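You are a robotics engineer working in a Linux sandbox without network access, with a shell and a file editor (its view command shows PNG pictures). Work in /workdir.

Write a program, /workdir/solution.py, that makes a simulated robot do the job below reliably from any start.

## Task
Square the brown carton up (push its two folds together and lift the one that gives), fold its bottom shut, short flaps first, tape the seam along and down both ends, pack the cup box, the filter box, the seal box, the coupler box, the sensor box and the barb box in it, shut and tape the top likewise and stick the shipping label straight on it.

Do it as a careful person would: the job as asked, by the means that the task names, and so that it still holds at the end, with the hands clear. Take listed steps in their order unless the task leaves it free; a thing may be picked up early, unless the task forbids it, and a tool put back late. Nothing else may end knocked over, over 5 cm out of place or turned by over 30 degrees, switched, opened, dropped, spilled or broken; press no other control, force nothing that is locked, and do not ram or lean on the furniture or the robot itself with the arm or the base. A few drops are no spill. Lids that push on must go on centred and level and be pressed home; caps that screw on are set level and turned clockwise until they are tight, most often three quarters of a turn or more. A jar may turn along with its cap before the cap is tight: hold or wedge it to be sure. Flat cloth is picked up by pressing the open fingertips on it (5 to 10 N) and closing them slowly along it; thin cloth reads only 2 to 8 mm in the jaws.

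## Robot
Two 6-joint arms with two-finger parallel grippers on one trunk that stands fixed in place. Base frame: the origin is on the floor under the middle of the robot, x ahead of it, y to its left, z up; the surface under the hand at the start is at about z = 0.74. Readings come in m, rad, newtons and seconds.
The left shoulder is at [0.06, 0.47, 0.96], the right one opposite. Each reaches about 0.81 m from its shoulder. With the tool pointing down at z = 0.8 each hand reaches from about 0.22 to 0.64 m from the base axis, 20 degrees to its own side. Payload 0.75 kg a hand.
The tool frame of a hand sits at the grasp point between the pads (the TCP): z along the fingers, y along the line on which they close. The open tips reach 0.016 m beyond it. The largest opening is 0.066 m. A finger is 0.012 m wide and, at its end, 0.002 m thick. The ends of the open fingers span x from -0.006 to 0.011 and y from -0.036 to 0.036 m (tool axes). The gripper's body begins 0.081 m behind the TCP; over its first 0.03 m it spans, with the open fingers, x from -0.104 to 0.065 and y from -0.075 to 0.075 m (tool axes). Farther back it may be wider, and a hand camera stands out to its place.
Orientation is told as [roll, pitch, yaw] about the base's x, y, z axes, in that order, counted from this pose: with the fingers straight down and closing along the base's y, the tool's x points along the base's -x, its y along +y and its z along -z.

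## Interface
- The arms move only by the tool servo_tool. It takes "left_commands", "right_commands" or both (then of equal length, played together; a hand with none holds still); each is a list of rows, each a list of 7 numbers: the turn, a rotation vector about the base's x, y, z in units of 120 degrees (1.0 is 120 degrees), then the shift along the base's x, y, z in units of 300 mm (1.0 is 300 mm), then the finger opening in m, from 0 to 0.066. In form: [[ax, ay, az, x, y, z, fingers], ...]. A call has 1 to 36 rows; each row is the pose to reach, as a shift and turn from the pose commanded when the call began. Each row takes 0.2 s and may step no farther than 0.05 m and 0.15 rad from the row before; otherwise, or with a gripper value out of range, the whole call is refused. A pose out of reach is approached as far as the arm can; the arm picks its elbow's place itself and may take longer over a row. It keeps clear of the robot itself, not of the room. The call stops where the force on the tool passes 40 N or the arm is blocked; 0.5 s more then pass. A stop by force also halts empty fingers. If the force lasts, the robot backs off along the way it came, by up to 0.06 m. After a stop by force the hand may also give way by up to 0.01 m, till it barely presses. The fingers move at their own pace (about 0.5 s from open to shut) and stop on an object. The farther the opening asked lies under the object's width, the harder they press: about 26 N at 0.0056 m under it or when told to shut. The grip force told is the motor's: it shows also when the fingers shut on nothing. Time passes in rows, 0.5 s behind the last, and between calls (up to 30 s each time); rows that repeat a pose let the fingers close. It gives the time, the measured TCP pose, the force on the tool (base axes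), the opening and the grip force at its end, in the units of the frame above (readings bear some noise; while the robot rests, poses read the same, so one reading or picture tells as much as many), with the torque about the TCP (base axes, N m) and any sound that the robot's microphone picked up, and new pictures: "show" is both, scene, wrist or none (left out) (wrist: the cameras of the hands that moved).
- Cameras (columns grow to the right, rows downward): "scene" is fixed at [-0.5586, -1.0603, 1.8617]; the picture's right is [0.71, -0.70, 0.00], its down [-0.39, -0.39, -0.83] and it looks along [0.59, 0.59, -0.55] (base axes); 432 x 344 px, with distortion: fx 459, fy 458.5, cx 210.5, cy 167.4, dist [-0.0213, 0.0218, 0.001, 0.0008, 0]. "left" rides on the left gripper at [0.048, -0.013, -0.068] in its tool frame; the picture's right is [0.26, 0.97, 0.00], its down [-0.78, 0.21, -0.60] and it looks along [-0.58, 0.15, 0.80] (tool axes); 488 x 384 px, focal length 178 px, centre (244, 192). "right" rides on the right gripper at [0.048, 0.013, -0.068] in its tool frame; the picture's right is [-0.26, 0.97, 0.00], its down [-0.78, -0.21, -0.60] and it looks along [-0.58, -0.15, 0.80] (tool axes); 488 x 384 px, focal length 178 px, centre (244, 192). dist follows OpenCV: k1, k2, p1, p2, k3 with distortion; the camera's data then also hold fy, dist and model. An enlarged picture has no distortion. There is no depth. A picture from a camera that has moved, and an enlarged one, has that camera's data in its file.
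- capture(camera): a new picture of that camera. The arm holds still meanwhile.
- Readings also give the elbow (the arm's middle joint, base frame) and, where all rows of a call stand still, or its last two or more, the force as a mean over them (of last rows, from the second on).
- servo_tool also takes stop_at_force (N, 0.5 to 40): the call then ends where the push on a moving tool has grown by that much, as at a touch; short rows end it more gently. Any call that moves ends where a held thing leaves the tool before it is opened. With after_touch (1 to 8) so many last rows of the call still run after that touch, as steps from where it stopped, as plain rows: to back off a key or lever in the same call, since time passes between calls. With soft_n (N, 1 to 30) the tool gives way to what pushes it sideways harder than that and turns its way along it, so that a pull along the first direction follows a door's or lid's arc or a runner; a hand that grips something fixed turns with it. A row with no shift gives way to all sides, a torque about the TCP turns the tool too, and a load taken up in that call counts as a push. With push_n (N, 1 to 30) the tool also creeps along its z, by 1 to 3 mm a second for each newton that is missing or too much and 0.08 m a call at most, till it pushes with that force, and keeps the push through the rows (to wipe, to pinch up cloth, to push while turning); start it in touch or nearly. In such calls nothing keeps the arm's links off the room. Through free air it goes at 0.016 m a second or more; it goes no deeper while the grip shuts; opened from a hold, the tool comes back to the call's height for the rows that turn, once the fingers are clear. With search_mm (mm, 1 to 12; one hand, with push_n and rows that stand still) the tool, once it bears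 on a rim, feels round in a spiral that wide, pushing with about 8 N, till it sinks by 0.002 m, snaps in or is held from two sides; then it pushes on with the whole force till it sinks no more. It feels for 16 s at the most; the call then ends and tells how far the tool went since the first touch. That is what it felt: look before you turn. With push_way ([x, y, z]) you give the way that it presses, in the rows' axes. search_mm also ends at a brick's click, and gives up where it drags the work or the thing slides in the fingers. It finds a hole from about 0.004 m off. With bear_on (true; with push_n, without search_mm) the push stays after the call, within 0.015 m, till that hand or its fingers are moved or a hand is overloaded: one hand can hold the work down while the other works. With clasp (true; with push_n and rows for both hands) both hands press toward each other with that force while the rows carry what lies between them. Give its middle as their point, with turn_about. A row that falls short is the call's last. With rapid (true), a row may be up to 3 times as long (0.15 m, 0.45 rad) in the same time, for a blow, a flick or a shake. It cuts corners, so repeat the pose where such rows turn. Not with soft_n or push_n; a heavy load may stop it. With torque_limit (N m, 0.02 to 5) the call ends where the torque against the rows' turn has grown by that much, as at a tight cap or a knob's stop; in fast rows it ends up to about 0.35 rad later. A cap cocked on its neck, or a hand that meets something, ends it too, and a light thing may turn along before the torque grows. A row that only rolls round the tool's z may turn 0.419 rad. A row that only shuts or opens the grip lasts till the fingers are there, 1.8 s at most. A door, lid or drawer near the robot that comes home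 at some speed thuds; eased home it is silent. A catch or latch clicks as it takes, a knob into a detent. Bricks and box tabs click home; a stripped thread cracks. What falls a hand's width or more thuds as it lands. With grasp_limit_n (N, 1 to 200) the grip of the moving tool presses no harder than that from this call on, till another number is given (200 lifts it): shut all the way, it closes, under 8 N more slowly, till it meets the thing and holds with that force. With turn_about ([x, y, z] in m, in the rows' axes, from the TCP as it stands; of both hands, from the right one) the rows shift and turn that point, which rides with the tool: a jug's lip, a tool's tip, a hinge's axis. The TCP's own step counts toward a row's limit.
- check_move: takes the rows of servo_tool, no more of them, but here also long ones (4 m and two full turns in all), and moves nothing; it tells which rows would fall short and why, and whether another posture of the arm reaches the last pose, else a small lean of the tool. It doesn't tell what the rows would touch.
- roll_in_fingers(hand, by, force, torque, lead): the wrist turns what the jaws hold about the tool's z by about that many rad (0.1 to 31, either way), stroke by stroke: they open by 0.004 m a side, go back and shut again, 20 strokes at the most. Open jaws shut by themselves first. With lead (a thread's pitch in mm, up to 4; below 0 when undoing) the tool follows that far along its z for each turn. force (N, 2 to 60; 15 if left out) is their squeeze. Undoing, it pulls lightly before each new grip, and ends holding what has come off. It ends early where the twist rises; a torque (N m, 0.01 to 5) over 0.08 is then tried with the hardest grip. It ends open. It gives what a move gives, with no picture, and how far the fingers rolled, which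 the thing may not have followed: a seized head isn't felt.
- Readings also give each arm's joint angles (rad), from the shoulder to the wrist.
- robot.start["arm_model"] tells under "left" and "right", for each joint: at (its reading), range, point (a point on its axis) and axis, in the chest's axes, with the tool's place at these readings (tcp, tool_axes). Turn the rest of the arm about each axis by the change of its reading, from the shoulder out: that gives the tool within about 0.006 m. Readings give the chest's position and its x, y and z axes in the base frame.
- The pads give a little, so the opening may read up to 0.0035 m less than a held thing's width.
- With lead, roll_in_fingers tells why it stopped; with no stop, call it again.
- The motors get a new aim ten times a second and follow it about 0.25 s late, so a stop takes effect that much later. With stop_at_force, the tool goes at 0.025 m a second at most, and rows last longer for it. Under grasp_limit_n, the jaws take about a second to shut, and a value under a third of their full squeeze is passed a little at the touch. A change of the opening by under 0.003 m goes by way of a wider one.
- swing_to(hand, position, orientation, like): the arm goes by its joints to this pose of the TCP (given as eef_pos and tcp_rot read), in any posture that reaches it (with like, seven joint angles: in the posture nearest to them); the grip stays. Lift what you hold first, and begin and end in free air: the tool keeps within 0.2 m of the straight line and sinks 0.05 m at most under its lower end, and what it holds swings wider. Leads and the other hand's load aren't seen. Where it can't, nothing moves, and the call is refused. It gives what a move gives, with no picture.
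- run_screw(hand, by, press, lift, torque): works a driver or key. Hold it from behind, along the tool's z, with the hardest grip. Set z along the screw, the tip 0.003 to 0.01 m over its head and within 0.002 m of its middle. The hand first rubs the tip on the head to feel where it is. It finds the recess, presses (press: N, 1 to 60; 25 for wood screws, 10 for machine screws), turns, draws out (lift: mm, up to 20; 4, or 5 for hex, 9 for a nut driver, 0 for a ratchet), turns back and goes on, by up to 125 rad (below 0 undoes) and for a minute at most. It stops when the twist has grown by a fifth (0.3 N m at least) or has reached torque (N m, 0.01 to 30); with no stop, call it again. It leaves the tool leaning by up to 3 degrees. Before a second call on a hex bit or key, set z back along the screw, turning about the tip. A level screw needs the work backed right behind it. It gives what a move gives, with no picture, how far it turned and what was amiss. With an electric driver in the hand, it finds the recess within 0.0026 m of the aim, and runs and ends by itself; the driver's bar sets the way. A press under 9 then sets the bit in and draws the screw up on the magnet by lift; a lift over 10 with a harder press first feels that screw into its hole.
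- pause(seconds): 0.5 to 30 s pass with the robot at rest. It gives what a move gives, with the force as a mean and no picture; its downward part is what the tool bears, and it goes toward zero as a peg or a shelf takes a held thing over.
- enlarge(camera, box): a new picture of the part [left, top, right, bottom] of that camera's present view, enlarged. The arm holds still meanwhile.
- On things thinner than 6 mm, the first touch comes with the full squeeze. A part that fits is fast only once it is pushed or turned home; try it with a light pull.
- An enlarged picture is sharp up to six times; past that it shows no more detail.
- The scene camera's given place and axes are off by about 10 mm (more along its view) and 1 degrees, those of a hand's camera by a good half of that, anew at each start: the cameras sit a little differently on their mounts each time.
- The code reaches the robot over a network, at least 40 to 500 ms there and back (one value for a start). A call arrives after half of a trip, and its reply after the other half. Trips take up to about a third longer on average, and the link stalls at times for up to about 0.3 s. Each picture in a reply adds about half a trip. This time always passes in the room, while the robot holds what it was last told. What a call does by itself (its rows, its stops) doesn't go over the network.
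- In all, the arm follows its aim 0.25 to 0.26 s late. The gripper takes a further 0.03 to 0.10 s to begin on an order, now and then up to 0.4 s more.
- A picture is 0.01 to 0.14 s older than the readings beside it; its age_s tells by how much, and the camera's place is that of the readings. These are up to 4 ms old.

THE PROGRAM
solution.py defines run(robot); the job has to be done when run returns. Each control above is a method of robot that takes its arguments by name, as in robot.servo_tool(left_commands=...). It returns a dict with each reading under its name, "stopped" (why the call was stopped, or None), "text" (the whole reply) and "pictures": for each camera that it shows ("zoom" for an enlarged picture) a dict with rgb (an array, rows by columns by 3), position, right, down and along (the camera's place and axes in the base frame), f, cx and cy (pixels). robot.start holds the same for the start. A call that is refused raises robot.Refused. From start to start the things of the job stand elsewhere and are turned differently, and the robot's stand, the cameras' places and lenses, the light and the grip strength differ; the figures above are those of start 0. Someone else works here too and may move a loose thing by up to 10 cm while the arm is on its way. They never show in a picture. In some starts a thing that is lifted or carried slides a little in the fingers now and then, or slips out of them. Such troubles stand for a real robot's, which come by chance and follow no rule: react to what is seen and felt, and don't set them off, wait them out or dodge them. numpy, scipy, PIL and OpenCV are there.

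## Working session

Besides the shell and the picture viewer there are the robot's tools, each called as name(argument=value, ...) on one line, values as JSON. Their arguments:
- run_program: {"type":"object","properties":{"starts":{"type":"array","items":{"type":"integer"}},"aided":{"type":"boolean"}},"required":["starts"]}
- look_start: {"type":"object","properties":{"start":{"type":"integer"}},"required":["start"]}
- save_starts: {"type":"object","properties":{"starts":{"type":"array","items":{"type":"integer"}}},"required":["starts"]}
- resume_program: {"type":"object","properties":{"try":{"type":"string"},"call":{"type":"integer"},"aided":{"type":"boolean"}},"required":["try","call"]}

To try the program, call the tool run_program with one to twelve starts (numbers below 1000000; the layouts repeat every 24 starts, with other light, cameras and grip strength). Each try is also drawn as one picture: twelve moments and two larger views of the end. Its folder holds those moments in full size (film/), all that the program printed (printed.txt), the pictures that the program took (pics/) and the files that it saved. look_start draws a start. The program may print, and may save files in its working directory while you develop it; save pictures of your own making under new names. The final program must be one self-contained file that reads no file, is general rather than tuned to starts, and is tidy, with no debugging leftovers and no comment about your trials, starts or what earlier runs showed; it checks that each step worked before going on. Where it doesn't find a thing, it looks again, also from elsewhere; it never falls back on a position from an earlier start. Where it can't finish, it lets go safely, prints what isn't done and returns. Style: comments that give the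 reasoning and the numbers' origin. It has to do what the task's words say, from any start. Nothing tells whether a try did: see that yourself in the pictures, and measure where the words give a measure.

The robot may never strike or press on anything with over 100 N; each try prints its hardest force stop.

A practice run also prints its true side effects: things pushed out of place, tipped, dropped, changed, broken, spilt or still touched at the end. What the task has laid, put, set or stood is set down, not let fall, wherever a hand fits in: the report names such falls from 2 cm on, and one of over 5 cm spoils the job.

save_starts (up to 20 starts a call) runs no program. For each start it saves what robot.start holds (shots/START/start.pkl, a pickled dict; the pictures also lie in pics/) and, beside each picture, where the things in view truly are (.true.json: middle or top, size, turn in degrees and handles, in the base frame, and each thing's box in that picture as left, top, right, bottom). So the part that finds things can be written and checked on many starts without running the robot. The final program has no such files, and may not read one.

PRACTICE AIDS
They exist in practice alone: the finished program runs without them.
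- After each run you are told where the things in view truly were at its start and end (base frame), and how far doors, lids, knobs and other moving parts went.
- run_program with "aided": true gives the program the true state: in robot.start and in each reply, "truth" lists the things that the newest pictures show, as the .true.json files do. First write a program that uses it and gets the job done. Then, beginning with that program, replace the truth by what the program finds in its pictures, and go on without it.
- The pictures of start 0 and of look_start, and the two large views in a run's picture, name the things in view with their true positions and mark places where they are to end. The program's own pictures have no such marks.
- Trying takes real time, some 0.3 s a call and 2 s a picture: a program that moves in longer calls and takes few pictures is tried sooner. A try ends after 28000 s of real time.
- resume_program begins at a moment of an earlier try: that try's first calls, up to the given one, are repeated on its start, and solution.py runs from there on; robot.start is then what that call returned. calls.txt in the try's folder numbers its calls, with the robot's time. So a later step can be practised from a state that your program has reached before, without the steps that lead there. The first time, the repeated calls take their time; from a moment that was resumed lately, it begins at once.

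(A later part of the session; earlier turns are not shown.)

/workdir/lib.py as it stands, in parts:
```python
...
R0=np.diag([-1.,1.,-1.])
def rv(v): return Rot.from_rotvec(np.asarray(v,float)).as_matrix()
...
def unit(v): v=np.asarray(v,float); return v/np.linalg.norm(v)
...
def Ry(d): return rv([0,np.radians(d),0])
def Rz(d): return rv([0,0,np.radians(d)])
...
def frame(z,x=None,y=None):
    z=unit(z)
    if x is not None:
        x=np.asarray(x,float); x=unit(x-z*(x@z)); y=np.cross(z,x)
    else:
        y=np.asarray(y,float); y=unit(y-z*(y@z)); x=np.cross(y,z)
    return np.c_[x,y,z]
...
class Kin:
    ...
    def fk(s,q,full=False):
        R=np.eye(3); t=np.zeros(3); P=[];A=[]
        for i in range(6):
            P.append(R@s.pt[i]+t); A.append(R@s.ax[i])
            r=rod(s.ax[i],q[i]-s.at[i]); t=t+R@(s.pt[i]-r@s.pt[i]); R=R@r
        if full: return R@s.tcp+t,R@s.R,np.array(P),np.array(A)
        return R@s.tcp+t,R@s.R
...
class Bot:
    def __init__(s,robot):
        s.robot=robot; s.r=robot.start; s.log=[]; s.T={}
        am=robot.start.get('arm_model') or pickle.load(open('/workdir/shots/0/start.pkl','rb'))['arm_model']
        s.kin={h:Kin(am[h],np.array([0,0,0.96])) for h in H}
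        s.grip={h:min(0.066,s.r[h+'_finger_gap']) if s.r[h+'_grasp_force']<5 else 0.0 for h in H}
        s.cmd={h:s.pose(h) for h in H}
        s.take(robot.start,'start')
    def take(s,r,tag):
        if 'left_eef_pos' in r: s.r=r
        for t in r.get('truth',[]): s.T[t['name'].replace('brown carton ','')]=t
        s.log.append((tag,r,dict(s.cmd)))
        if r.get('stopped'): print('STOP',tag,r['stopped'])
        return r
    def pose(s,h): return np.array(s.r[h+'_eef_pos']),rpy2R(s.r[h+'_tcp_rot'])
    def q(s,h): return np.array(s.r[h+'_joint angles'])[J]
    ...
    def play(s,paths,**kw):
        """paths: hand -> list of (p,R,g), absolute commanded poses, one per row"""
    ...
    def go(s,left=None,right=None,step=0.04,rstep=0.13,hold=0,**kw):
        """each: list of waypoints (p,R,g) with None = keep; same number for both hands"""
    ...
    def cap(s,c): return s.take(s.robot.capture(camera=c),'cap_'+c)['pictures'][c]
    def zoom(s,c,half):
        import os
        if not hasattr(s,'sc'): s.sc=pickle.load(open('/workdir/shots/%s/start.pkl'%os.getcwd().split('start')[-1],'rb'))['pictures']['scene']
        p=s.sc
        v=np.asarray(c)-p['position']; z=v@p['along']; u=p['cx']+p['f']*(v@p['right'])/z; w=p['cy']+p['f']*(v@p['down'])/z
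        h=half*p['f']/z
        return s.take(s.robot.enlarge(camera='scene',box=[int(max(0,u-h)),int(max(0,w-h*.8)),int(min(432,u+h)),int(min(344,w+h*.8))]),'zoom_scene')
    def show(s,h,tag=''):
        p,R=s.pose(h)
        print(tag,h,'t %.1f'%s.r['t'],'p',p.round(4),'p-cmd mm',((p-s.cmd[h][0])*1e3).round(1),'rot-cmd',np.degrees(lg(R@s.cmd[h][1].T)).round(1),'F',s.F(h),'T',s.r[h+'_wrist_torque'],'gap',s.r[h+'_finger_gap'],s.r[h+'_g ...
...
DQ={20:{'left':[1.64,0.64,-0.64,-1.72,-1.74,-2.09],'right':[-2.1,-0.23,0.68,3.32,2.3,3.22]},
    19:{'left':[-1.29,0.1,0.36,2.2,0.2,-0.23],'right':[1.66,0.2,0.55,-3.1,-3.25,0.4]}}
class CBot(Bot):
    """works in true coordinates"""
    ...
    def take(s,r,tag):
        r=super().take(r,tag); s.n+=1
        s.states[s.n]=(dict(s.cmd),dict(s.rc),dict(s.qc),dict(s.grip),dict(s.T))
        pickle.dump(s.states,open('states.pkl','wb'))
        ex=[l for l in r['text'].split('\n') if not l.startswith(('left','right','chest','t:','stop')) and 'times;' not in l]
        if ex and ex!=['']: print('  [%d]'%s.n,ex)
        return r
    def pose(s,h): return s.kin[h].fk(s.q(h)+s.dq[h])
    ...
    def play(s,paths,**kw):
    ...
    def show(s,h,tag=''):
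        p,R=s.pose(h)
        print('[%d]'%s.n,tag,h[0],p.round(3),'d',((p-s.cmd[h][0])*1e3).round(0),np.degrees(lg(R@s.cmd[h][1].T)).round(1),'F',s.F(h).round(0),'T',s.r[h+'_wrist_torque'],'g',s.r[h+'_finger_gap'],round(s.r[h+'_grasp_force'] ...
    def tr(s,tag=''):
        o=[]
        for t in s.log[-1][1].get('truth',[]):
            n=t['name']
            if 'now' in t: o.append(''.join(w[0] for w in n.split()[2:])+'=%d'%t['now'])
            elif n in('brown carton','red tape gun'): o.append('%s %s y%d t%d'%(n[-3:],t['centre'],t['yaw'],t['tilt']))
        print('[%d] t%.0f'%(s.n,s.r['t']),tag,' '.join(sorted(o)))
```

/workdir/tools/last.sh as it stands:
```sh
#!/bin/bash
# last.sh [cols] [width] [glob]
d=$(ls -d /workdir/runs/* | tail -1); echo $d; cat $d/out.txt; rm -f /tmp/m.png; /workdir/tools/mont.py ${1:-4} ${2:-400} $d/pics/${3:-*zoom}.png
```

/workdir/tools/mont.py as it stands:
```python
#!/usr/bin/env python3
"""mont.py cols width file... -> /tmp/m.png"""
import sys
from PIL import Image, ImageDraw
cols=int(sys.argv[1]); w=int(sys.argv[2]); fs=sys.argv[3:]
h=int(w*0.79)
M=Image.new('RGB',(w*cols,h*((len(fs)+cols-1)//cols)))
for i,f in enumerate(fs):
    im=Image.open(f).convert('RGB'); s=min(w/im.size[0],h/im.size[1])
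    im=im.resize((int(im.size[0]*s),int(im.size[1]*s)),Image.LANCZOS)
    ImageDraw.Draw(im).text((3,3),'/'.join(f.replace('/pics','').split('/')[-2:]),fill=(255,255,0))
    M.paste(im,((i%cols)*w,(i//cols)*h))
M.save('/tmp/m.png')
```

View /tmp/m.png

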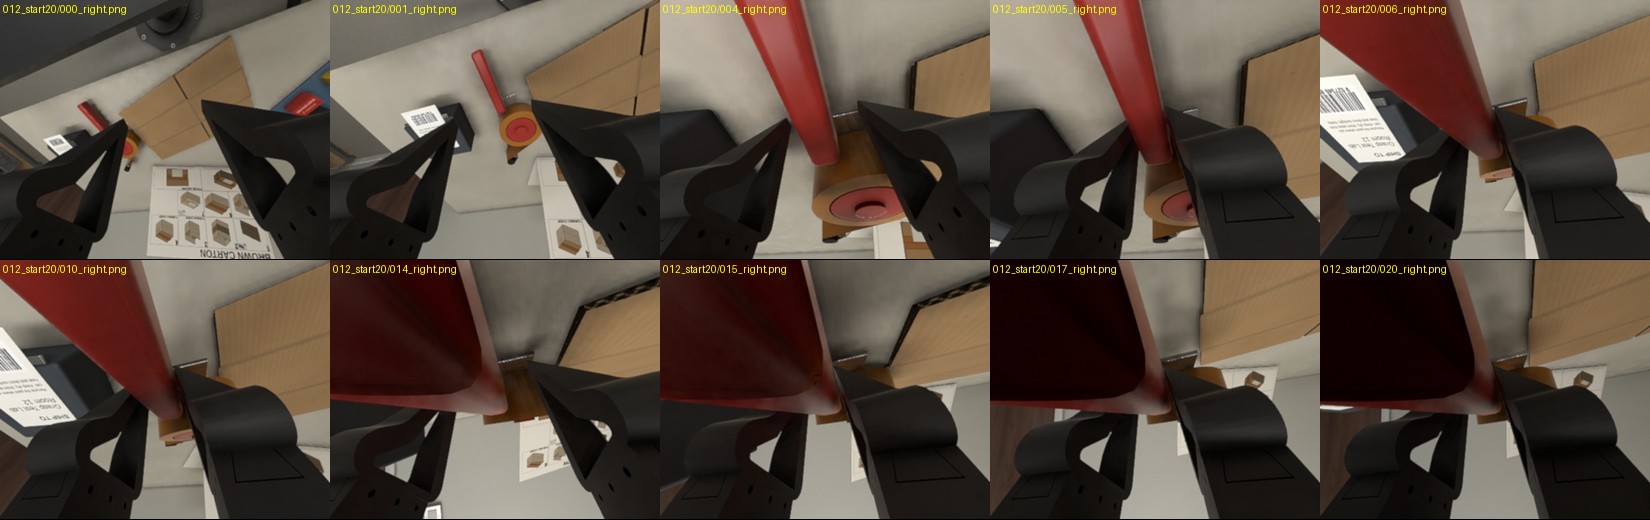

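```bash
cd /workdir && cat > solution.py <<'E'
import sys
sys.path.insert(0,"/workdir")
from lib import *
def gun(p,s,al,beta=40,off=(-0.195,0.034,-0.003)):
    s=unit(s); z=np.array([0,0,1.]); a=np.radians(al)
    x=-(np.cos(a)*z+np.sin(a)*s); y=-(np.cos(a)*s-np.sin(a)*z); G=np.c_[x,y,np.cross(x,y)]
    return np.array(p)+G@off,G@Ry(-beta)@R0
def run(robot):
    b=CBot(robot,DQ[20],('012_start20',14))
    s=unit([-1,1,0]); p=np.array([0.5,-0.13,0.765]); up=np.array([0,0,1.])
    def rep(t): b.show('right',t); b.zoom([0.43,-0.07,0.8],0.2); b.tr()
    RL=frame([0,-1,-0.9],x=[0,0,-1])
    b.go(right=[(b.cmd['right'][0]+0.15*up,),gun(p+0.06*up,s,20)],left=([0.52,0.16,0.84],RL),step=0.03,rstep=0.08,show='wrist'); rep('above')
    b.go(right=gun(p-0.012*up,s,20),step=0.006); b.show('right','down'); b.cap('left'); b.tr()
    for k in (0.04,0.08,0.12):
        b.go(right=gun(p+k*s-0.012*up,s,20),step=0.006); b.show('right',k); b.tr()
    b.cap('left'); rep('')
    b.go(right=gun(p+0.15*s+0.03*up,s,20),step=0.006); b.cap('left'); rep('up')
    b.go(right=gun(p+0.2*s+0.05*up,s,20),step=0.006); b.cap('left'); rep('up2')
E
```

```text
(no output)
```

resume_program(try="012_start20", call=14, aided=true)

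```text
start 20: the program ran to its end; ended at 70 s after 16 calls; force stops 0; side effects: tape gun is still touched; picture: runs/013_start20/film.png
truly, at the start (base frame, m): brown carton middle [0.409, 0.059, 0.742], turned -74.0 degrees; cup box middle [0.599, 0.407, 0.765], turned 135.0 degrees; brown carton inside top [0.369, 0.047, 0.823], turned -74.0 degrees; filter box middle [0.535, 0.478, 0.765], turned 128.0 degrees; seal box middle [0.539, 0.354, 0.765], turned 130.0 degrees; coupler box middle [0.475, 0.425, 0.765], turned 137.0 degrees; sensor box middle [0.479, 0.3, 0.765], turned 136.0 degrees; barb box middle [0.416, 0.372, 0.765], turned 129.0 degrees; shipping label middle [0.409, -0.455, 0.815], turned -89.0 degrees; brown carton front bottom flap middle [0.324, 0.034, 0.742], turned to 0.0 degrees (shut 90.0, open 0.0); brown carton left bottom flap middle [0.319, 0.064, 0.748], turned to 0.0 degrees (shut 90.0, open 0.0); brown carton back bottom flap middle [0.369, -0.119, 0.751], turned to 0.0 degrees (shut 90.0, open 0.0); brown carton left wall middle [0.401, 0.088, 0.748], turned to 2.0 degrees (shut 90.0, open 0.0); brown carton back wall middle [0.454, -0.094, 0.751], turned to 178.0 degrees (shut 90.0, open 0.0); parts board middle [0.513, 0.395, 0.744], turned 132.0 degrees; brown carton left top flap middle [0.482, 0.112, 0.748], turned to 0.0 degrees (shut 90.0, open 0.0)
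truly, at the end (base frame, m): cup box middle [0.599, 0.407, 0.765], turned 135.0 degrees; brown carton inside top [0.369, 0.048, 0.824], turned -74.0 degrees; filter box middle [0.535, 0.478, 0.765], turned 128.0 degrees; coupler box middle [0.475, 0.425, 0.765], turned 137.0 degrees; sensor box middle [0.479, 0.3, 0.765], turned 136.0 degrees; barb box middle [0.416, 0.372, 0.765], turned 129.0 degrees; shipping label middle [0.409, -0.455, 0.815], turned -89.0 degrees; red tape gun middle [0.45, -0.099, 0.996], turned -56.0 degrees; brown carton left top flap middle [0.483, 0.112, 0.748], turned to 0.0 degrees (shut 90.0, open 0.0); brown carton front top flap middle [0.495, 0.084, 0.742], turned to -0.0 degrees (shut 90.0, open 0.0); brown carton left wall middle [0.401, 0.088, 0.748], turned to 2.0 degrees (shut 90.0, open 0.0); brown carton left bottom flap middle [0.319, 0.065, 0.748], turned to 0.0 degrees (shut 90.0, open 0.0); parts board middle [0.513, 0.395, 0.744], turned 132.0 degrees; brown carton front bottom flap middle [0.324, 0.035, 0.742], turned to -0.0 degrees (shut 90.0, open 0.0); brown carton back top flap middle [0.539, -0.07, 0.751], turned to 0.0 degrees (shut 90.0, open 0.0); brown carton back wall middle [0.454, -0.094, 0.751], turned to 178.0 degrees (shut 90.0, open 0.0)
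truly, parts that move: brown carton front bottom flap turns from 90 (shut) to 0 (open) degrees: 0 at the start, 0 to 0 on the way, -0 at the end; brown carton left bottom flap turns from 90 (shut) to 0 (open) degrees: 0 at the start, 0 to 0 on the way, 0 at the end; brown carton back bottom flap turns from 90 (shut) to 0 (open) degrees: 0 at the start, 0 to 0 on the way, 0 at the end; brown carton left wall turns from 90 (shut) to 0 (open) degrees: 2 at the start, 2 to 2 on the way, 2 at the end; brown carton back wall turns from 90 (shut) to 0 (open) degrees: 178 at the start, 178 to 178 on the way, 178 at the end; brown carton left top flap turns from 90 (shut) to 0 (open) degrees: 0 at the start, 0 to 0 on the way, 0 at the end; brown carton back top flap turns from 90 (shut) to 0 (open) degrees: 0 at the start, 0 to 0 on the way, 0 at the end; brown carton right bottom flap turns from 90 (shut) to 0 (open) degrees: 0 at the start, 0 to 0 on the way, 0 at the end
```

```bash
cd /workdir && tools/last.sh 5 380 '*[mf]*'
```

```text
/workdir/runs/013_start20
IK short right 0.0865 [ 0.8   0.2   1.71 -0.64  0.4   3.05]
[16] above r [ 0.467 -0.13   1.009] d [-11. -26. -11.] [-12.2  -0.6   7.9] F [-3. -4. -4.] T [0.15, 0.05, 0.06] g 0.0218 27
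[17] t59  btf=0 fbf=0 ftf=0 gun [0.495, -0.151, 0.98] y-53 t81 lbf=0 ltf=0 lw=2
IK short right 0.1902 [ 0.8   0.31  1.82 -1.14  0.26  3.05]
[18] down r [ 0.467 -0.124  0.994] d [-11. -21.  46.] [-11.1  -0.5   8.7] F [-2. -0. -4.] T [0.2, 0.13, -0.01] g 0.0218 28
  [19] ['taken']
[19] t61  bw=178 fbf=0 ftf=0 gun [0.496, -0.144, 0.963] y-51 t82 lbf=0 ltf=0 lw=2
IK short right 0.2104 [ 0.9   0.31  1.81 -1.18  0.34  3.05]
[20] 0.04 r [ 0.462 -0.12   0.993] d [ 13. -45.  45.] [-11.6  -0.3   9.3] F [ 0. -1. -3.] T [0.17, 0.11, 0.05] g 0.0218 28
[20] t62  bw=178 fbf=0 ftf=0 gun [0.491, -0.142, 0.962] y-52 t81 lbf=0 ltf=0 lw=2
IK short right 0.2219 [ 1.    0.33  1.78 -1.18  0.42  3.05]
[21] 0.08 r [ 0.454 -0.115  0.99 ] d [ 33. -69.  42.] [-12.1   0.8   9.7] F [-2. -3. -3.] T [0.12, 0.13, -0.02] g 0.0218 28
[21] t64  bw=178 fbf=0 ftf=0 gun [0.482, -0.137, 0.959] y-54 t80 lbf=0 ltf=0 lw=2
IK short right 0.2284 [ 1.09  0.36  1.73 -1.17  0.5   3.05]
[22] 0.12 r [ 0.446 -0.107  0.99 ] d [ 54. -88.  43.] [-11.6   1.4  10.2] F [-3. -3. -6.] T [0.2, 0.14, 0.01] g 0.0218 28
[22] t65  bw=178 fbf=0 ftf=0 gun [0.475, -0.128, 0.959] y-54 t80 lbf=0 ltf=0 lw=2
  [23] ['taken']
[23]  r [ 0.446 -0.107  0.99 ] d [ 54. -88.  43.] [-11.6   1.4  10.2] F [-3. -3. -6.] T [0.2, 0.14, 0.01] g 0.0218 28
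[24] t65  bw=178 fbf=0 ftf=0 gun [0.474, -0.128, 0.959] y-54 t80 lbf=0 ltf=0 lw=2
IK short right 0.2238 [ 1.16  0.33  1.63 -0.99  0.62  3.05]
  [26] ['taken']
[26] up r [ 0.43  -0.086  1.021] d [ 58. -89.  31.] [-13.    1.9  10.6] F [ 1.  0. -7.] T [0.2, 0.12, 0.02] g 0.0218 29
[27] t68  btf=0 fbf=0 ftf=0 gun [0.457, -0.108, 0.99] y-56 t79 lbf=0 ltf=0 lw=2
IK short right 0.1927 [ 1.26  0.37  1.49 -0.93  0.75  3.05]
  [29] ['taken']
[29] up2 r [ 0.422 -0.077  1.028] d [  86. -115.   18.] [-12.8   2.   11.1] F [ 0. -0. -7.] T [0.15, 0.11, 0.08] g 0.0218 28
[30] t69  btf=0 fbf=0 ftf=0 gun [0.45, -0.099, 0.996] y-56 t79 lbf=0 ltf=0 lw=2
```

View /tmp/m.png

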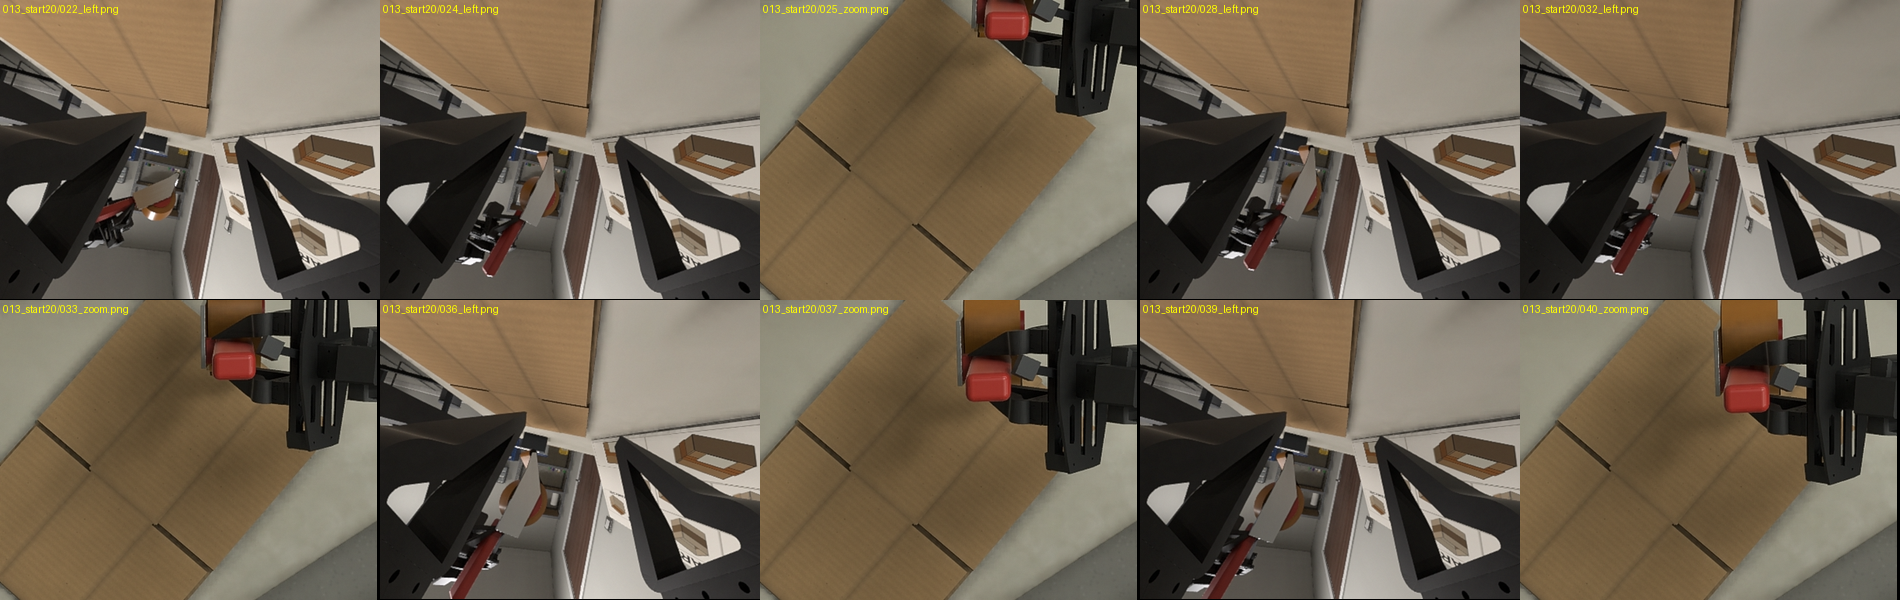

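```bash
cd /workdir && cat >> lib.py <<'E'
L1,L2,L3,BEND=0.3059,0.3001,0.1997,0.1974
MT=np.array([[0,0,1.],[0,1,0],[-1,0,0]])
LO=np.array([-3.054,-1.815,0.035,-3.054,-1.832,-3.054]); HI=np.array([3.054,1.221,3.106,3.054,2.199,3.054])
def aik(h,p,R,flip=False):
    sg=-1 if h=='left' else 1
    w=p-L3*R[:,2]-[0.06,-sg*0.47,0.96]; q1=np.arctan2(w[1],w[0]); r=np.hypot(w[0],w[1]); d=np.hypot(r,w[2])
    if d>L1+L2: return None
    up=np.arctan2(r,w[2])-np.arccos((L1*L1+d*d-L2*L2)/(2*L1*d)); e=np.pi-np.arccos((L1*L1+L2*L2-d*d)/(2*L1*L2))
    W=(rv([0,0,q1])@rv([0,up+e-np.pi/2,0])).T@R@MT.T
    k=-1 if flip else 1
    return np.array([sg*q1,up-BEND,e+BEND,sg*np.arctan2(k*W[1,0],-k*W[2,0]),k*np.arccos(np.clip(W[0,0],-1,1)),sg*np.arctan2(k*W[0,1],k*W[0,2])])
def jgo(b,rstep=0.1,**kw):
    paths={}
    for h in H:
        if h in kw:
            w=kw.pop(h); q=aik(h,np.array(w[0],float),w[1]); q0=b.qc[h]; g=w[2] if len(w)>2 else b.grip[h]
            print('jgo',h,q.round(2))
            n=int(np.abs(q-q0).sum()/rstep*0.8)+2
            paths[h]=[(*b.kin[h].fk(q0+(q-q0)*i/n),g) for i in range(1,n+1)]
    return b.play(paths,**kw)
def tip(p,R): return p-0.016*R[:,2]
def gun(p,s,al,beta=35,off=(-0.19,0.034,-0.007)):
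    s=unit(s); z=np.array([0,0,1.]); a=np.radians(al)
    x=-(np.cos(a)*z+np.sin(a)*s); y=-(np.cos(a)*s-np.sin(a)*z); G=np.c_[x,y,np.cross(x,y)]
    return np.array(p)+G@off,G@Ry(-beta)@R0@Rz(180)
up=np.array([0,0,1.])
E
sed -i "s/'t:','stop'))/'t:','stop','taken'))/" lib.py
cat > solution.py <<'E'
import sys
sys.path.insert(0,"/workdir")
from lib import *
def run(robot):
    b=CBot(robot,DQ[20])
    RL=frame([0,-1,0.1],x=[0,0,1])
    RL=frame([0,-1,-1],x=[0,0,-1])
    jgo(b,right=([0.36,-0.3,0.95],R0),left=([0.42,0.1,0.84],RL),show='wrist')
    g=b.T['red tape gun']; G=Rz(g['yaw']); hp=np.array(g['handles'][0])+G@[0.045,0,-0.007]
    R=G@Ry(-35)@R0@Rz(180)
    jgo(b,right=(hp+0.08*up,R,0.06))
    b.go(right=(hp,),step=0.015,hold=1); b.show('right')
    b.go(right=(hp+(hp-b.pose('right')[0]),),hold=1); b.show('right')
    b.go(right=(None,None,0),hold=2); b.show('right'); b.tr()
    b.go(right=(hp+[0,0,0.2],),step=0.015); b.show('right'); b.tr()
    s=unit([-1,0,0]); p=np.array([0.48,-0.1,0.765])
    def rep(t): b.show('right',t); b.take(robot.enlarge(camera='left',box=[170,90,350,232]),'z'); b.tr()
    jgo(b,right=gun(p+0.08*up,s,20)); rep('above')
    b.go(right=gun(p-0.012*up,s,20),step=0.006); rep('down')
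    for k in (0.04,0.08,0.12):
        b.go(right=gun(p+k*s-0.012*up,s,20),step=0.006); b.show('right',k); b.tr()
    rep('')
    b.go(right=gun(p+0.15*s+0.03*up,s,20),step=0.006); rep('up')
    b.go(right=gun(p+0.18*s+0.07*up,s,20),step=0.006); rep('up2')
    b.zoom([0.4,-0.07,0.78],0.2)
E
```

```text
(no output)
```

run_program(starts=[20], aided=true)

```text
start 20: the program ran to its end; ended at 49 s after 21 calls; force stops 0; side effects: tape gun is still touched; picture: runs/014_start20/film.png
truly, at the start (base frame, m): brown carton middle [0.409, 0.059, 0.742], turned -74.0 degrees; cup box middle [0.599, 0.407, 0.765], turned 135.0 degrees; brown carton inside top [0.369, 0.047, 0.823], turned -74.0 degrees; filter box middle [0.535, 0.478, 0.765], turned 128.0 degrees; seal box middle [0.539, 0.354, 0.765], turned 130.0 degrees; coupler box middle [0.475, 0.425, 0.765], turned 137.0 degrees; sensor box middle [0.479, 0.3, 0.765], turned 136.0 degrees; barb box middle [0.416, 0.372, 0.765], turned 129.0 degrees; shipping label middle [0.409, -0.455, 0.815], turned -89.0 degrees; brown carton front bottom flap middle [0.324, 0.034, 0.742], turned to 0.0 degrees (shut 90.0, open 0.0); brown carton left bottom flap middle [0.319, 0.064, 0.748], turned to 0.0 degrees (shut 90.0, open 0.0); brown carton back bottom flap middle [0.369, -0.119, 0.751], turned to 0.0 degrees (shut 90.0, open 0.0); brown carton left wall middle [0.401, 0.088, 0.748], turned to 2.0 degrees (shut 90.0, open 0.0); brown carton back wall middle [0.454, -0.094, 0.751], turned to 178.0 degrees (shut 90.0, open 0.0); parts board middle [0.513, 0.395, 0.744], turned 132.0 degrees; brown carton left top flap middle [0.482, 0.112, 0.748], turned to 0.0 degrees (shut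 90.0, open 0.0)
truly, at the end (base frame, m): cup box middle [0.599, 0.407, 0.765], turned 135.0 degrees; brown carton inside top [0.369, 0.047, 0.823], turned -74.0 degrees; filter box middle [0.535, 0.478, 0.765], turned 128.0 degrees; seal box middle [0.539, 0.354, 0.765], turned 130.0 degrees; coupler box middle [0.475, 0.425, 0.765], turned 137.0 degrees; sensor box middle [0.479, 0.3, 0.765], turned 136.0 degrees; barb box middle [0.416, 0.372, 0.765], turned 129.0 degrees; shipping label middle [0.409, -0.455, 0.815], turned -89.0 degrees; red tape gun middle [0.299, -0.093, 0.978], turned 40.0 degrees; brown carton left wall middle [0.401, 0.088, 0.748], turned to 2.0 degrees (shut 90.0, open 0.0); brown carton left top flap middle [0.482, 0.112, 0.748], turned to 0.0 degrees (shut 90.0, open 0.0); brown carton front top flap middle [0.495, 0.084, 0.742], turned to 0.0 degrees (shut 90.0, open 0.0); brown carton left bottom flap middle [0.319, 0.064, 0.748], turned to 0.0 degrees (shut 90.0, open 0.0); brown carton front bottom flap middle [0.324, 0.034, 0.742], turned to 0.1 degrees (shut 90.0, open 0.0); brown carton back wall middle [0.454, -0.094, 0.751], turned to 178.0 degrees (shut 90.0, open 0.0); brown carton back top flap middle [0.539, -0.07, 0.751], turned to 0.0 degrees (shut 90.0, open 0.0)
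truly, parts that move: brown carton front bottom flap turns from 90 (shut) to 0 (open) degrees: 0 at the start, 0 to 0.1 on the way, 0.1 at the end; brown carton left bottom flap turns from 90 (shut) to 0 (open) degrees: 0 at the start, 0 to 0 on the way, 0 at the end; brown carton back bottom flap turns from 90 (shut) to 0 (open) degrees: 0 at the start, 0 to 0.4 on the way, 0.4 at the end; brown carton left wall turns from 90 (shut) to 0 (open) degrees: 2 at the start, 2 to 2 on the way, 2 at the end; brown carton back wall turns from 90 (shut) to 0 (open) degrees: 178 at the start, 178 to 178 on the way, 178 at the end; brown carton left top flap turns from 90 (shut) to 0 (open) degrees: 0 at the start, 0 to 0 on the way, 0 at the end; brown carton front top flap turns from 90 (shut) to 0 (open) degrees: 0 at the start, 0 to 0 on the way, 0 at the end; brown carton back top flap turns from 90 (shut) to 0 (open) degrees: 0 at the start, 0 to 0 on the way, 0 at the end
```

```bash
cd /workdir && tools/last.sh 3 480
```

```text
/workdir/runs/014_start20
jgo left [ 0.57  0.54  1.77  1.16  0.71 -1.89]
jgo right [0.52 0.02 1.93 0.   1.2  0.52]
jgo right [ 0.6   0.11  2.41 -1.38  0.25 -1.39]
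[5]  r [ 0.388 -0.305  0.77 ] d [-4. -4.  8.] [-1.7  1.4 -1. ] F [-0. -2.  2.] T [0.03, 0.06, 0.03] g 0.0599 0
[6]  r [ 0.391 -0.303  0.761] d [-6. -6.  7.] [-2.1  1.6 -0.9] F [-1. -2.  2.] T [-0.04, 0.08, 0.07] g 0.0599 0
[7]  r [ 0.391 -0.302  0.761] d [-6. -5.  7.] [-1.9  1.7 -1.3] F [-3. -2.  0.] T [-0.02, 0.04, 0.06] g 0.0219 28
[7] t24  bbf=0 fbf=0 ftf=0 gun [0.438, -0.277, 0.769] y9 t0 lbf=0 ltf=0 lw=2
[8]  r [ 0.383 -0.306  0.953] d [-9. -5. -9.] [-2.8  3.3 -0.8] F [ 0.  0. -7.] T [-0.12, 0.23, 0.01] g 0.0219 28
[8] t27  btf=0 bw=178 fbf=0 ftf=0 gun [0.433, -0.278, 0.948] y9 t19 lbf=0 ltf=0 lw=2
jgo right [ 0.55  0.22  1.68  1.08  0.74 -1.86]
[9] above r [ 0.439 -0.094  1.027] d [-8. -1. -9.] [-1.8  2.2  2.3] F [-4. -3. -5.] T [-0.11, 0.06, -0.03] g 0.0219 28
[10] t34  btf=0 bw=178 fbf=0 ftf=0 gun [0.473, -0.087, 0.99] y41 t102 lbf=0 ltf=0 lw=2
[11] down r [ 0.443 -0.093  0.951] d [-4.  0.  8.] [-0.3  1.3  1.5] F [-0.  1.  1.] T [-0.09, 0.15, 0.01] g 0.0219 28
[12] t38  bbf=0 bw=178 fbf=0 ftf=0 gun [0.478, -0.085, 0.913] y41 t104 lbf=0 ltf=0 lw=2
[13] 0.04 r [ 0.413 -0.096  0.95 ] d [ 6. -3.  7.] [-0.1  1.2  0.5] F [4. 2. 4.] T [0.17, -0.22, -0.01] g 0.0219 28
[13] t40  bbf=0 bw=178 fbf=0 ftf=0 gun [0.447, -0.09, 0.913] y41 t104 lbf=0 ltf=0 lw=2
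[14] 0.08 r [ 0.372 -0.096  0.951] d [ 5. -3.  8.] [0.1 1.3 0.8] F [3. 2. 4.] T [0.2, -0.21, 0.0] g 0.0219 28
[14] t42  bbf=0 bw=178 fbf=0 ftf=0 gun [0.406, -0.09, 0.914] y41 t104 lbf=0 ltf=0 lw=2
[15] 0.12 r [ 0.33  -0.094  0.951] d [ 3. -1.  8.] [-0.1  1.5  0.8] F [4. 2. 3.] T [0.21, -0.16, -0.01] g 0.0219 28
[15] t44  bbf=0 bw=178 fbf=0 ftf=0 gun [0.364, -0.09, 0.914] y41 t104 lbf=0 ltf=0 lw=2
[15]  r [ 0.33  -0.094  0.951] d [ 3. -1.  8.] [-0.1  1.5  0.8] F [4. 2. 3.] T [0.21, -0.16, -0.01] g 0.0219 28
[16] t44  bbf=0 bw=178 fbf=0 ftf=0 gun [0.364, -0.09, 0.914] y41 t104 lbf=0 ltf=0 lw=2
[17] up r [ 0.296 -0.097  0.978] d [-1. -4. -7.] [-2.1  2.3  1.4] F [ 4.  3. -5.] T [-0.06, 0.17, 0.01] g 0.0219 28
[18] t46  btf=0 bw=178 fbf=0 ftf=0 gun [0.33, -0.093, 0.94] y40 t102 lbf=0 ltf=0 lw=2
[19] up2 r [ 0.265 -0.096  1.016] d [-2. -3. -9.] [-2.1  2.6  1.3] F [ 2.  0. -6.] T [-0.01, 0.16, 0.05] g 0.0219 28
[20] t48  btf=0 bw=178 fbf=0 ftf=0 gun [0.299, -0.093, 0.978] y40 t102 lbf=0 ltf=0 lw=2
```

View /tmp/m.png

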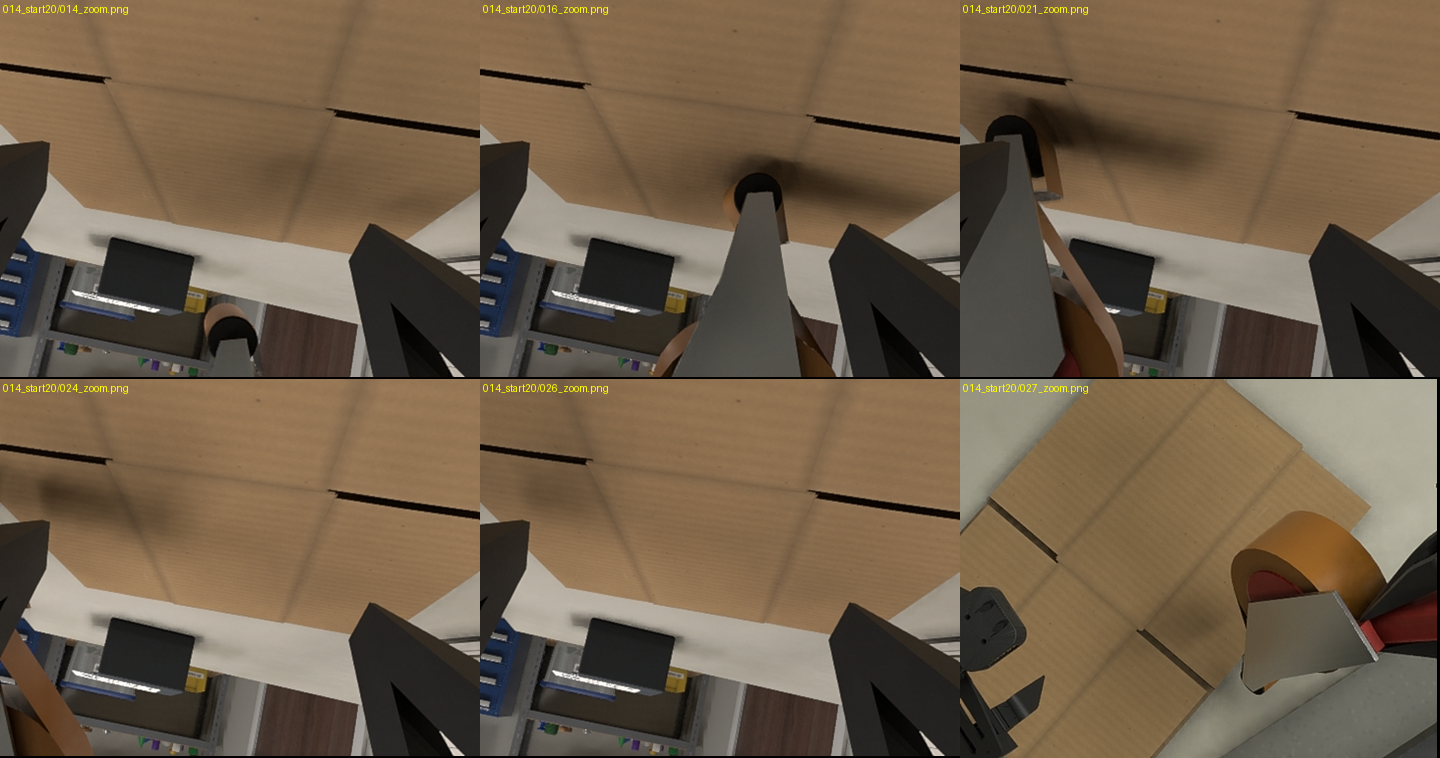

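```bash
cd /workdir && sed -i 's/def gun(p,s,al,beta=35/def gun(p,s,al,beta=49/' lib.py && cat > solution.py <<'E'
import sys
sys.path.insert(0,"/workdir")
from lib import *
def run(robot):
    b=CBot(robot,DQ[20],('014_start20',10))
    s=unit([-1,0,0]); p=np.array([0.52,-0.1,0.765])
    def rep(t): b.show('right',t); b.take(robot.enlarge(camera='left',box=[170,110,370,267]),'z'); b.tr()
    b.go(right=[gun(p+0.05*up,s,20),gun(p-0.012*up,s,20)],step=0.006); rep('down')
    for k in (0.02,0.04,0.08):
        b.go(right=gun(p+k*s-0.012*up,s,20),step=0.006); b.show('right',k); b.tr()
    rep('')
    b.go(right=gun(p+0.1*s+0.03*up,s,20),step=0.006); rep('up')
    b.go(right=gun(p+0.13*s+0.07*up,s,20),step=0.006); rep('up2')
E
```

```text
(no output)
```

resume_program(try="014_start20", call=10, aided=true)

```text
start 20: the program ran to its end; ended at 48 s after 10 calls; force stops 0; side effects: tape gun is still touched; picture: runs/015_start20/film.png
truly, at the start (base frame, m): brown carton middle [0.409, 0.059, 0.742], turned -74.0 degrees; cup box middle [0.599, 0.407, 0.765], turned 135.0 degrees; brown carton inside top [0.369, 0.047, 0.823], turned -74.0 degrees; filter box middle [0.535, 0.478, 0.765], turned 128.0 degrees; seal box middle [0.539, 0.354, 0.765], turned 130.0 degrees; coupler box middle [0.475, 0.425, 0.765], turned 137.0 degrees; sensor box middle [0.479, 0.3, 0.765], turned 136.0 degrees; barb box middle [0.416, 0.372, 0.765], turned 129.0 degrees; shipping label middle [0.409, -0.455, 0.815], turned -89.0 degrees; brown carton front bottom flap middle [0.324, 0.034, 0.742], turned to 0.0 degrees (shut 90.0, open 0.0); brown carton left bottom flap middle [0.319, 0.064, 0.748], turned to 0.0 degrees (shut 90.0, open 0.0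); brown carton back bottom flap middle [0.369, -0.119, 0.751], turned to 0.0 degrees (shut 90.0, open 0.0); brown carton left wall middle [0.401, 0.088, 0.748], turned to 2.0 degrees (shut 90.0, open 0.0); brown carton back wall middle [0.454, -0.094, 0.751], turned to 178.0 degrees (shut 90.0, open 0.0); parts board middle [0.513, 0.395, 0.744], turned 132.0 degrees; brown carton left top flap middle [0.482, 0.112, 0.748], turned to 0.0 degrees (shut 90.0, open 0.0)
truly, at the end (base frame, m): brown carton middle [0.409, 0.059, 0.742], turned -74.0 degrees; cup box middle [0.599, 0.407, 0.765], turned 135.0 degrees; brown carton inside top [0.369, 0.047, 0.823], turned -74.0 degrees; filter box middle [0.535, 0.478, 0.765], turned 128.0 degrees; seal box middle [0.539, 0.354, 0.765], turned 130.0 degrees; coupler box middle [0.475, 0.425, 0.765], turned 137.0 degrees; sensor box middle [0.479, 0.3, 0.765], turned 136.0 degrees; barb box middle [0.416, 0.372, 0.765], turned 129.0 degrees; shipping label middle [0.409, -0.455, 0.815], turned -89.0 degrees; red tape gun middle [0.391, -0.1, 0.978], turned 0.0 degrees; brown carton left wall middle [0.401, 0.088, 0.748], turned to 2.0 degrees (shut 90.0, open 0.0); brown carton left top flap middle [0.482, 0.112, 0.748], turned to 0.0 degrees (shut 90.0, open 0.0); brown carton front top flap middle [0.495, 0.084, 0.742], turned to 0.0 degrees (shut 90.0, open 0.0); brown carton left bottom flap middle [0.319, 0.064, 0.748], turned to 0.0 degrees (shut 90.0, open 0.0); brown carton front bottom flap middle [0.324, 0.034, 0.742], turned to -0.0 degrees (shut 90.0, open 0.0); brown carton back wall middle [0.454, -0.094, 0.751], turned to 178.0 degrees (shut 90.0, open 0.0)
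truly, parts that move: brown carton front bottom flap turns from 90 (shut) to 0 (open) degrees: 0 at the start, 0 to 0 on the way, -0 at the end; brown carton left bottom flap turns from 90 (shut) to 0 (open) degrees: 0 at the start, 0 to 0 on the way, 0 at the end; brown carton back bottom flap turns from 90 (shut) to 0 (open) degrees: 0 at the start, 0 to 0 on the way, 0 at the end; brown carton left wall turns from 90 (shut) to 0 (open) degrees: 2 at the start, 2 to 2 on the way, 2 at the end; brown carton back wall turns from 90 (shut) to 0 (open) degrees: 178 at the start, 178 to 178 on the way, 178 at the end; brown carton left top flap turns from 90 (shut) to 0 (open) degrees: 0 at the start, 0 to 0 on the way, 0 at the end; brown carton front top flap turns from 90 (shut) to 0 (open) degrees: 0 at the start, 0 to 0 on the way, 0 at the end
```

```bash
cd /workdir && tools/last.sh 5 380
```

```text
/workdir/runs/015_start20
[11] down r [ 0.485 -0.096  0.949] d [-2. -3.  6.] [-0.   1.9  0.9] F [ 0. -1.  2.] T [-0.07, 0.14, 0.02] g 0.0219 28
[12] t38  bw=178 fbf=0 ftf=0 gun [0.52, -0.099, 0.913] y5 t91 lbf=0 ltf=0 lw=2 ton [0.409, 0.059, 0.746] y-74 t2
[13] 0.02 r [ 0.472 -0.097  0.949] d [ 5. -4.  5.] [-0.2  1.2  0.5] F [5. 3. 3.] T [0.07, -0.21, 0.01] g 0.0219 28
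[13] t40  bw=178 fbf=0 ftf=0 gun [0.507, -0.1, 0.913] y4 t91 lbf=0 ltf=0 lw=2 ton [0.409, 0.059, 0.746] y-74 t2
[14] 0.04 r [ 0.453 -0.097  0.948] d [ 6. -4.  5.] [-0.4  1.3  0.4] F [4. 2. 3.] T [0.04, -0.22, 0.02] g 0.0219 28
[14] t41  bw=178 fbf=0 ftf=0 gun [0.487, -0.101, 0.913] y3 t90 lbf=0 ltf=0 lw=2 ton [0.409, 0.059, 0.746] y-74 t2
[15] 0.08 r [ 0.412 -0.096  0.95 ] d [ 5. -3.  7.] [-0.2  1.3  0.7] F [4. 2. 3.] T [0.06, -0.16, -0.02] g 0.0219 28
[15] t43  bw=178 fbf=0 ftf=0 gun [0.447, -0.101, 0.913] y4 t91 lbf=0 ltf=0 lw=2 ton [0.409, 0.059, 0.746] y-74 t2
[15]  r [ 0.412 -0.096  0.95 ] d [ 5. -3.  7.] [-0.2  1.3  0.7] F [4. 2. 3.] T [0.06, -0.16, -0.02] g 0.0219 28
[16] t43  bw=178 fbf=0 ftf=0 gun [0.447, -0.101, 0.913] y4 t91 lbf=0 ltf=0 lw=2 ton [0.409, 0.059, 0.746] y-74 t2
[17] up r [ 0.385 -0.097  0.972] d [ -2.  -4. -14.] [-2.2  3.4  1. ] F [ 3.  2. -6.] T [0.07, 0.1, -0.03] g 0.0219 28
[18] t45  bbf=0 fbf=0 ftf=0 gun [0.419, -0.103, 0.935] y-2 t89 lbf=0 ltf=0 lw=2 ton [0.409, 0.059, 0.742] y-74 t0
[19] up2 r [ 0.357 -0.095  1.014] d [  0.  -2. -11.] [-1.9  2.9  1.4] F [ 4.  4. -6.] T [0.09, 0.08, -0.02] g 0.0219 28
[20] t48  bw=178 fbf=0 ftf=0 gun [0.391, -0.1, 0.978] y0 t89 lbf=0 ltf=0 lw=2 ton [0.409, 0.059, 0.742] y-74 t0
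```

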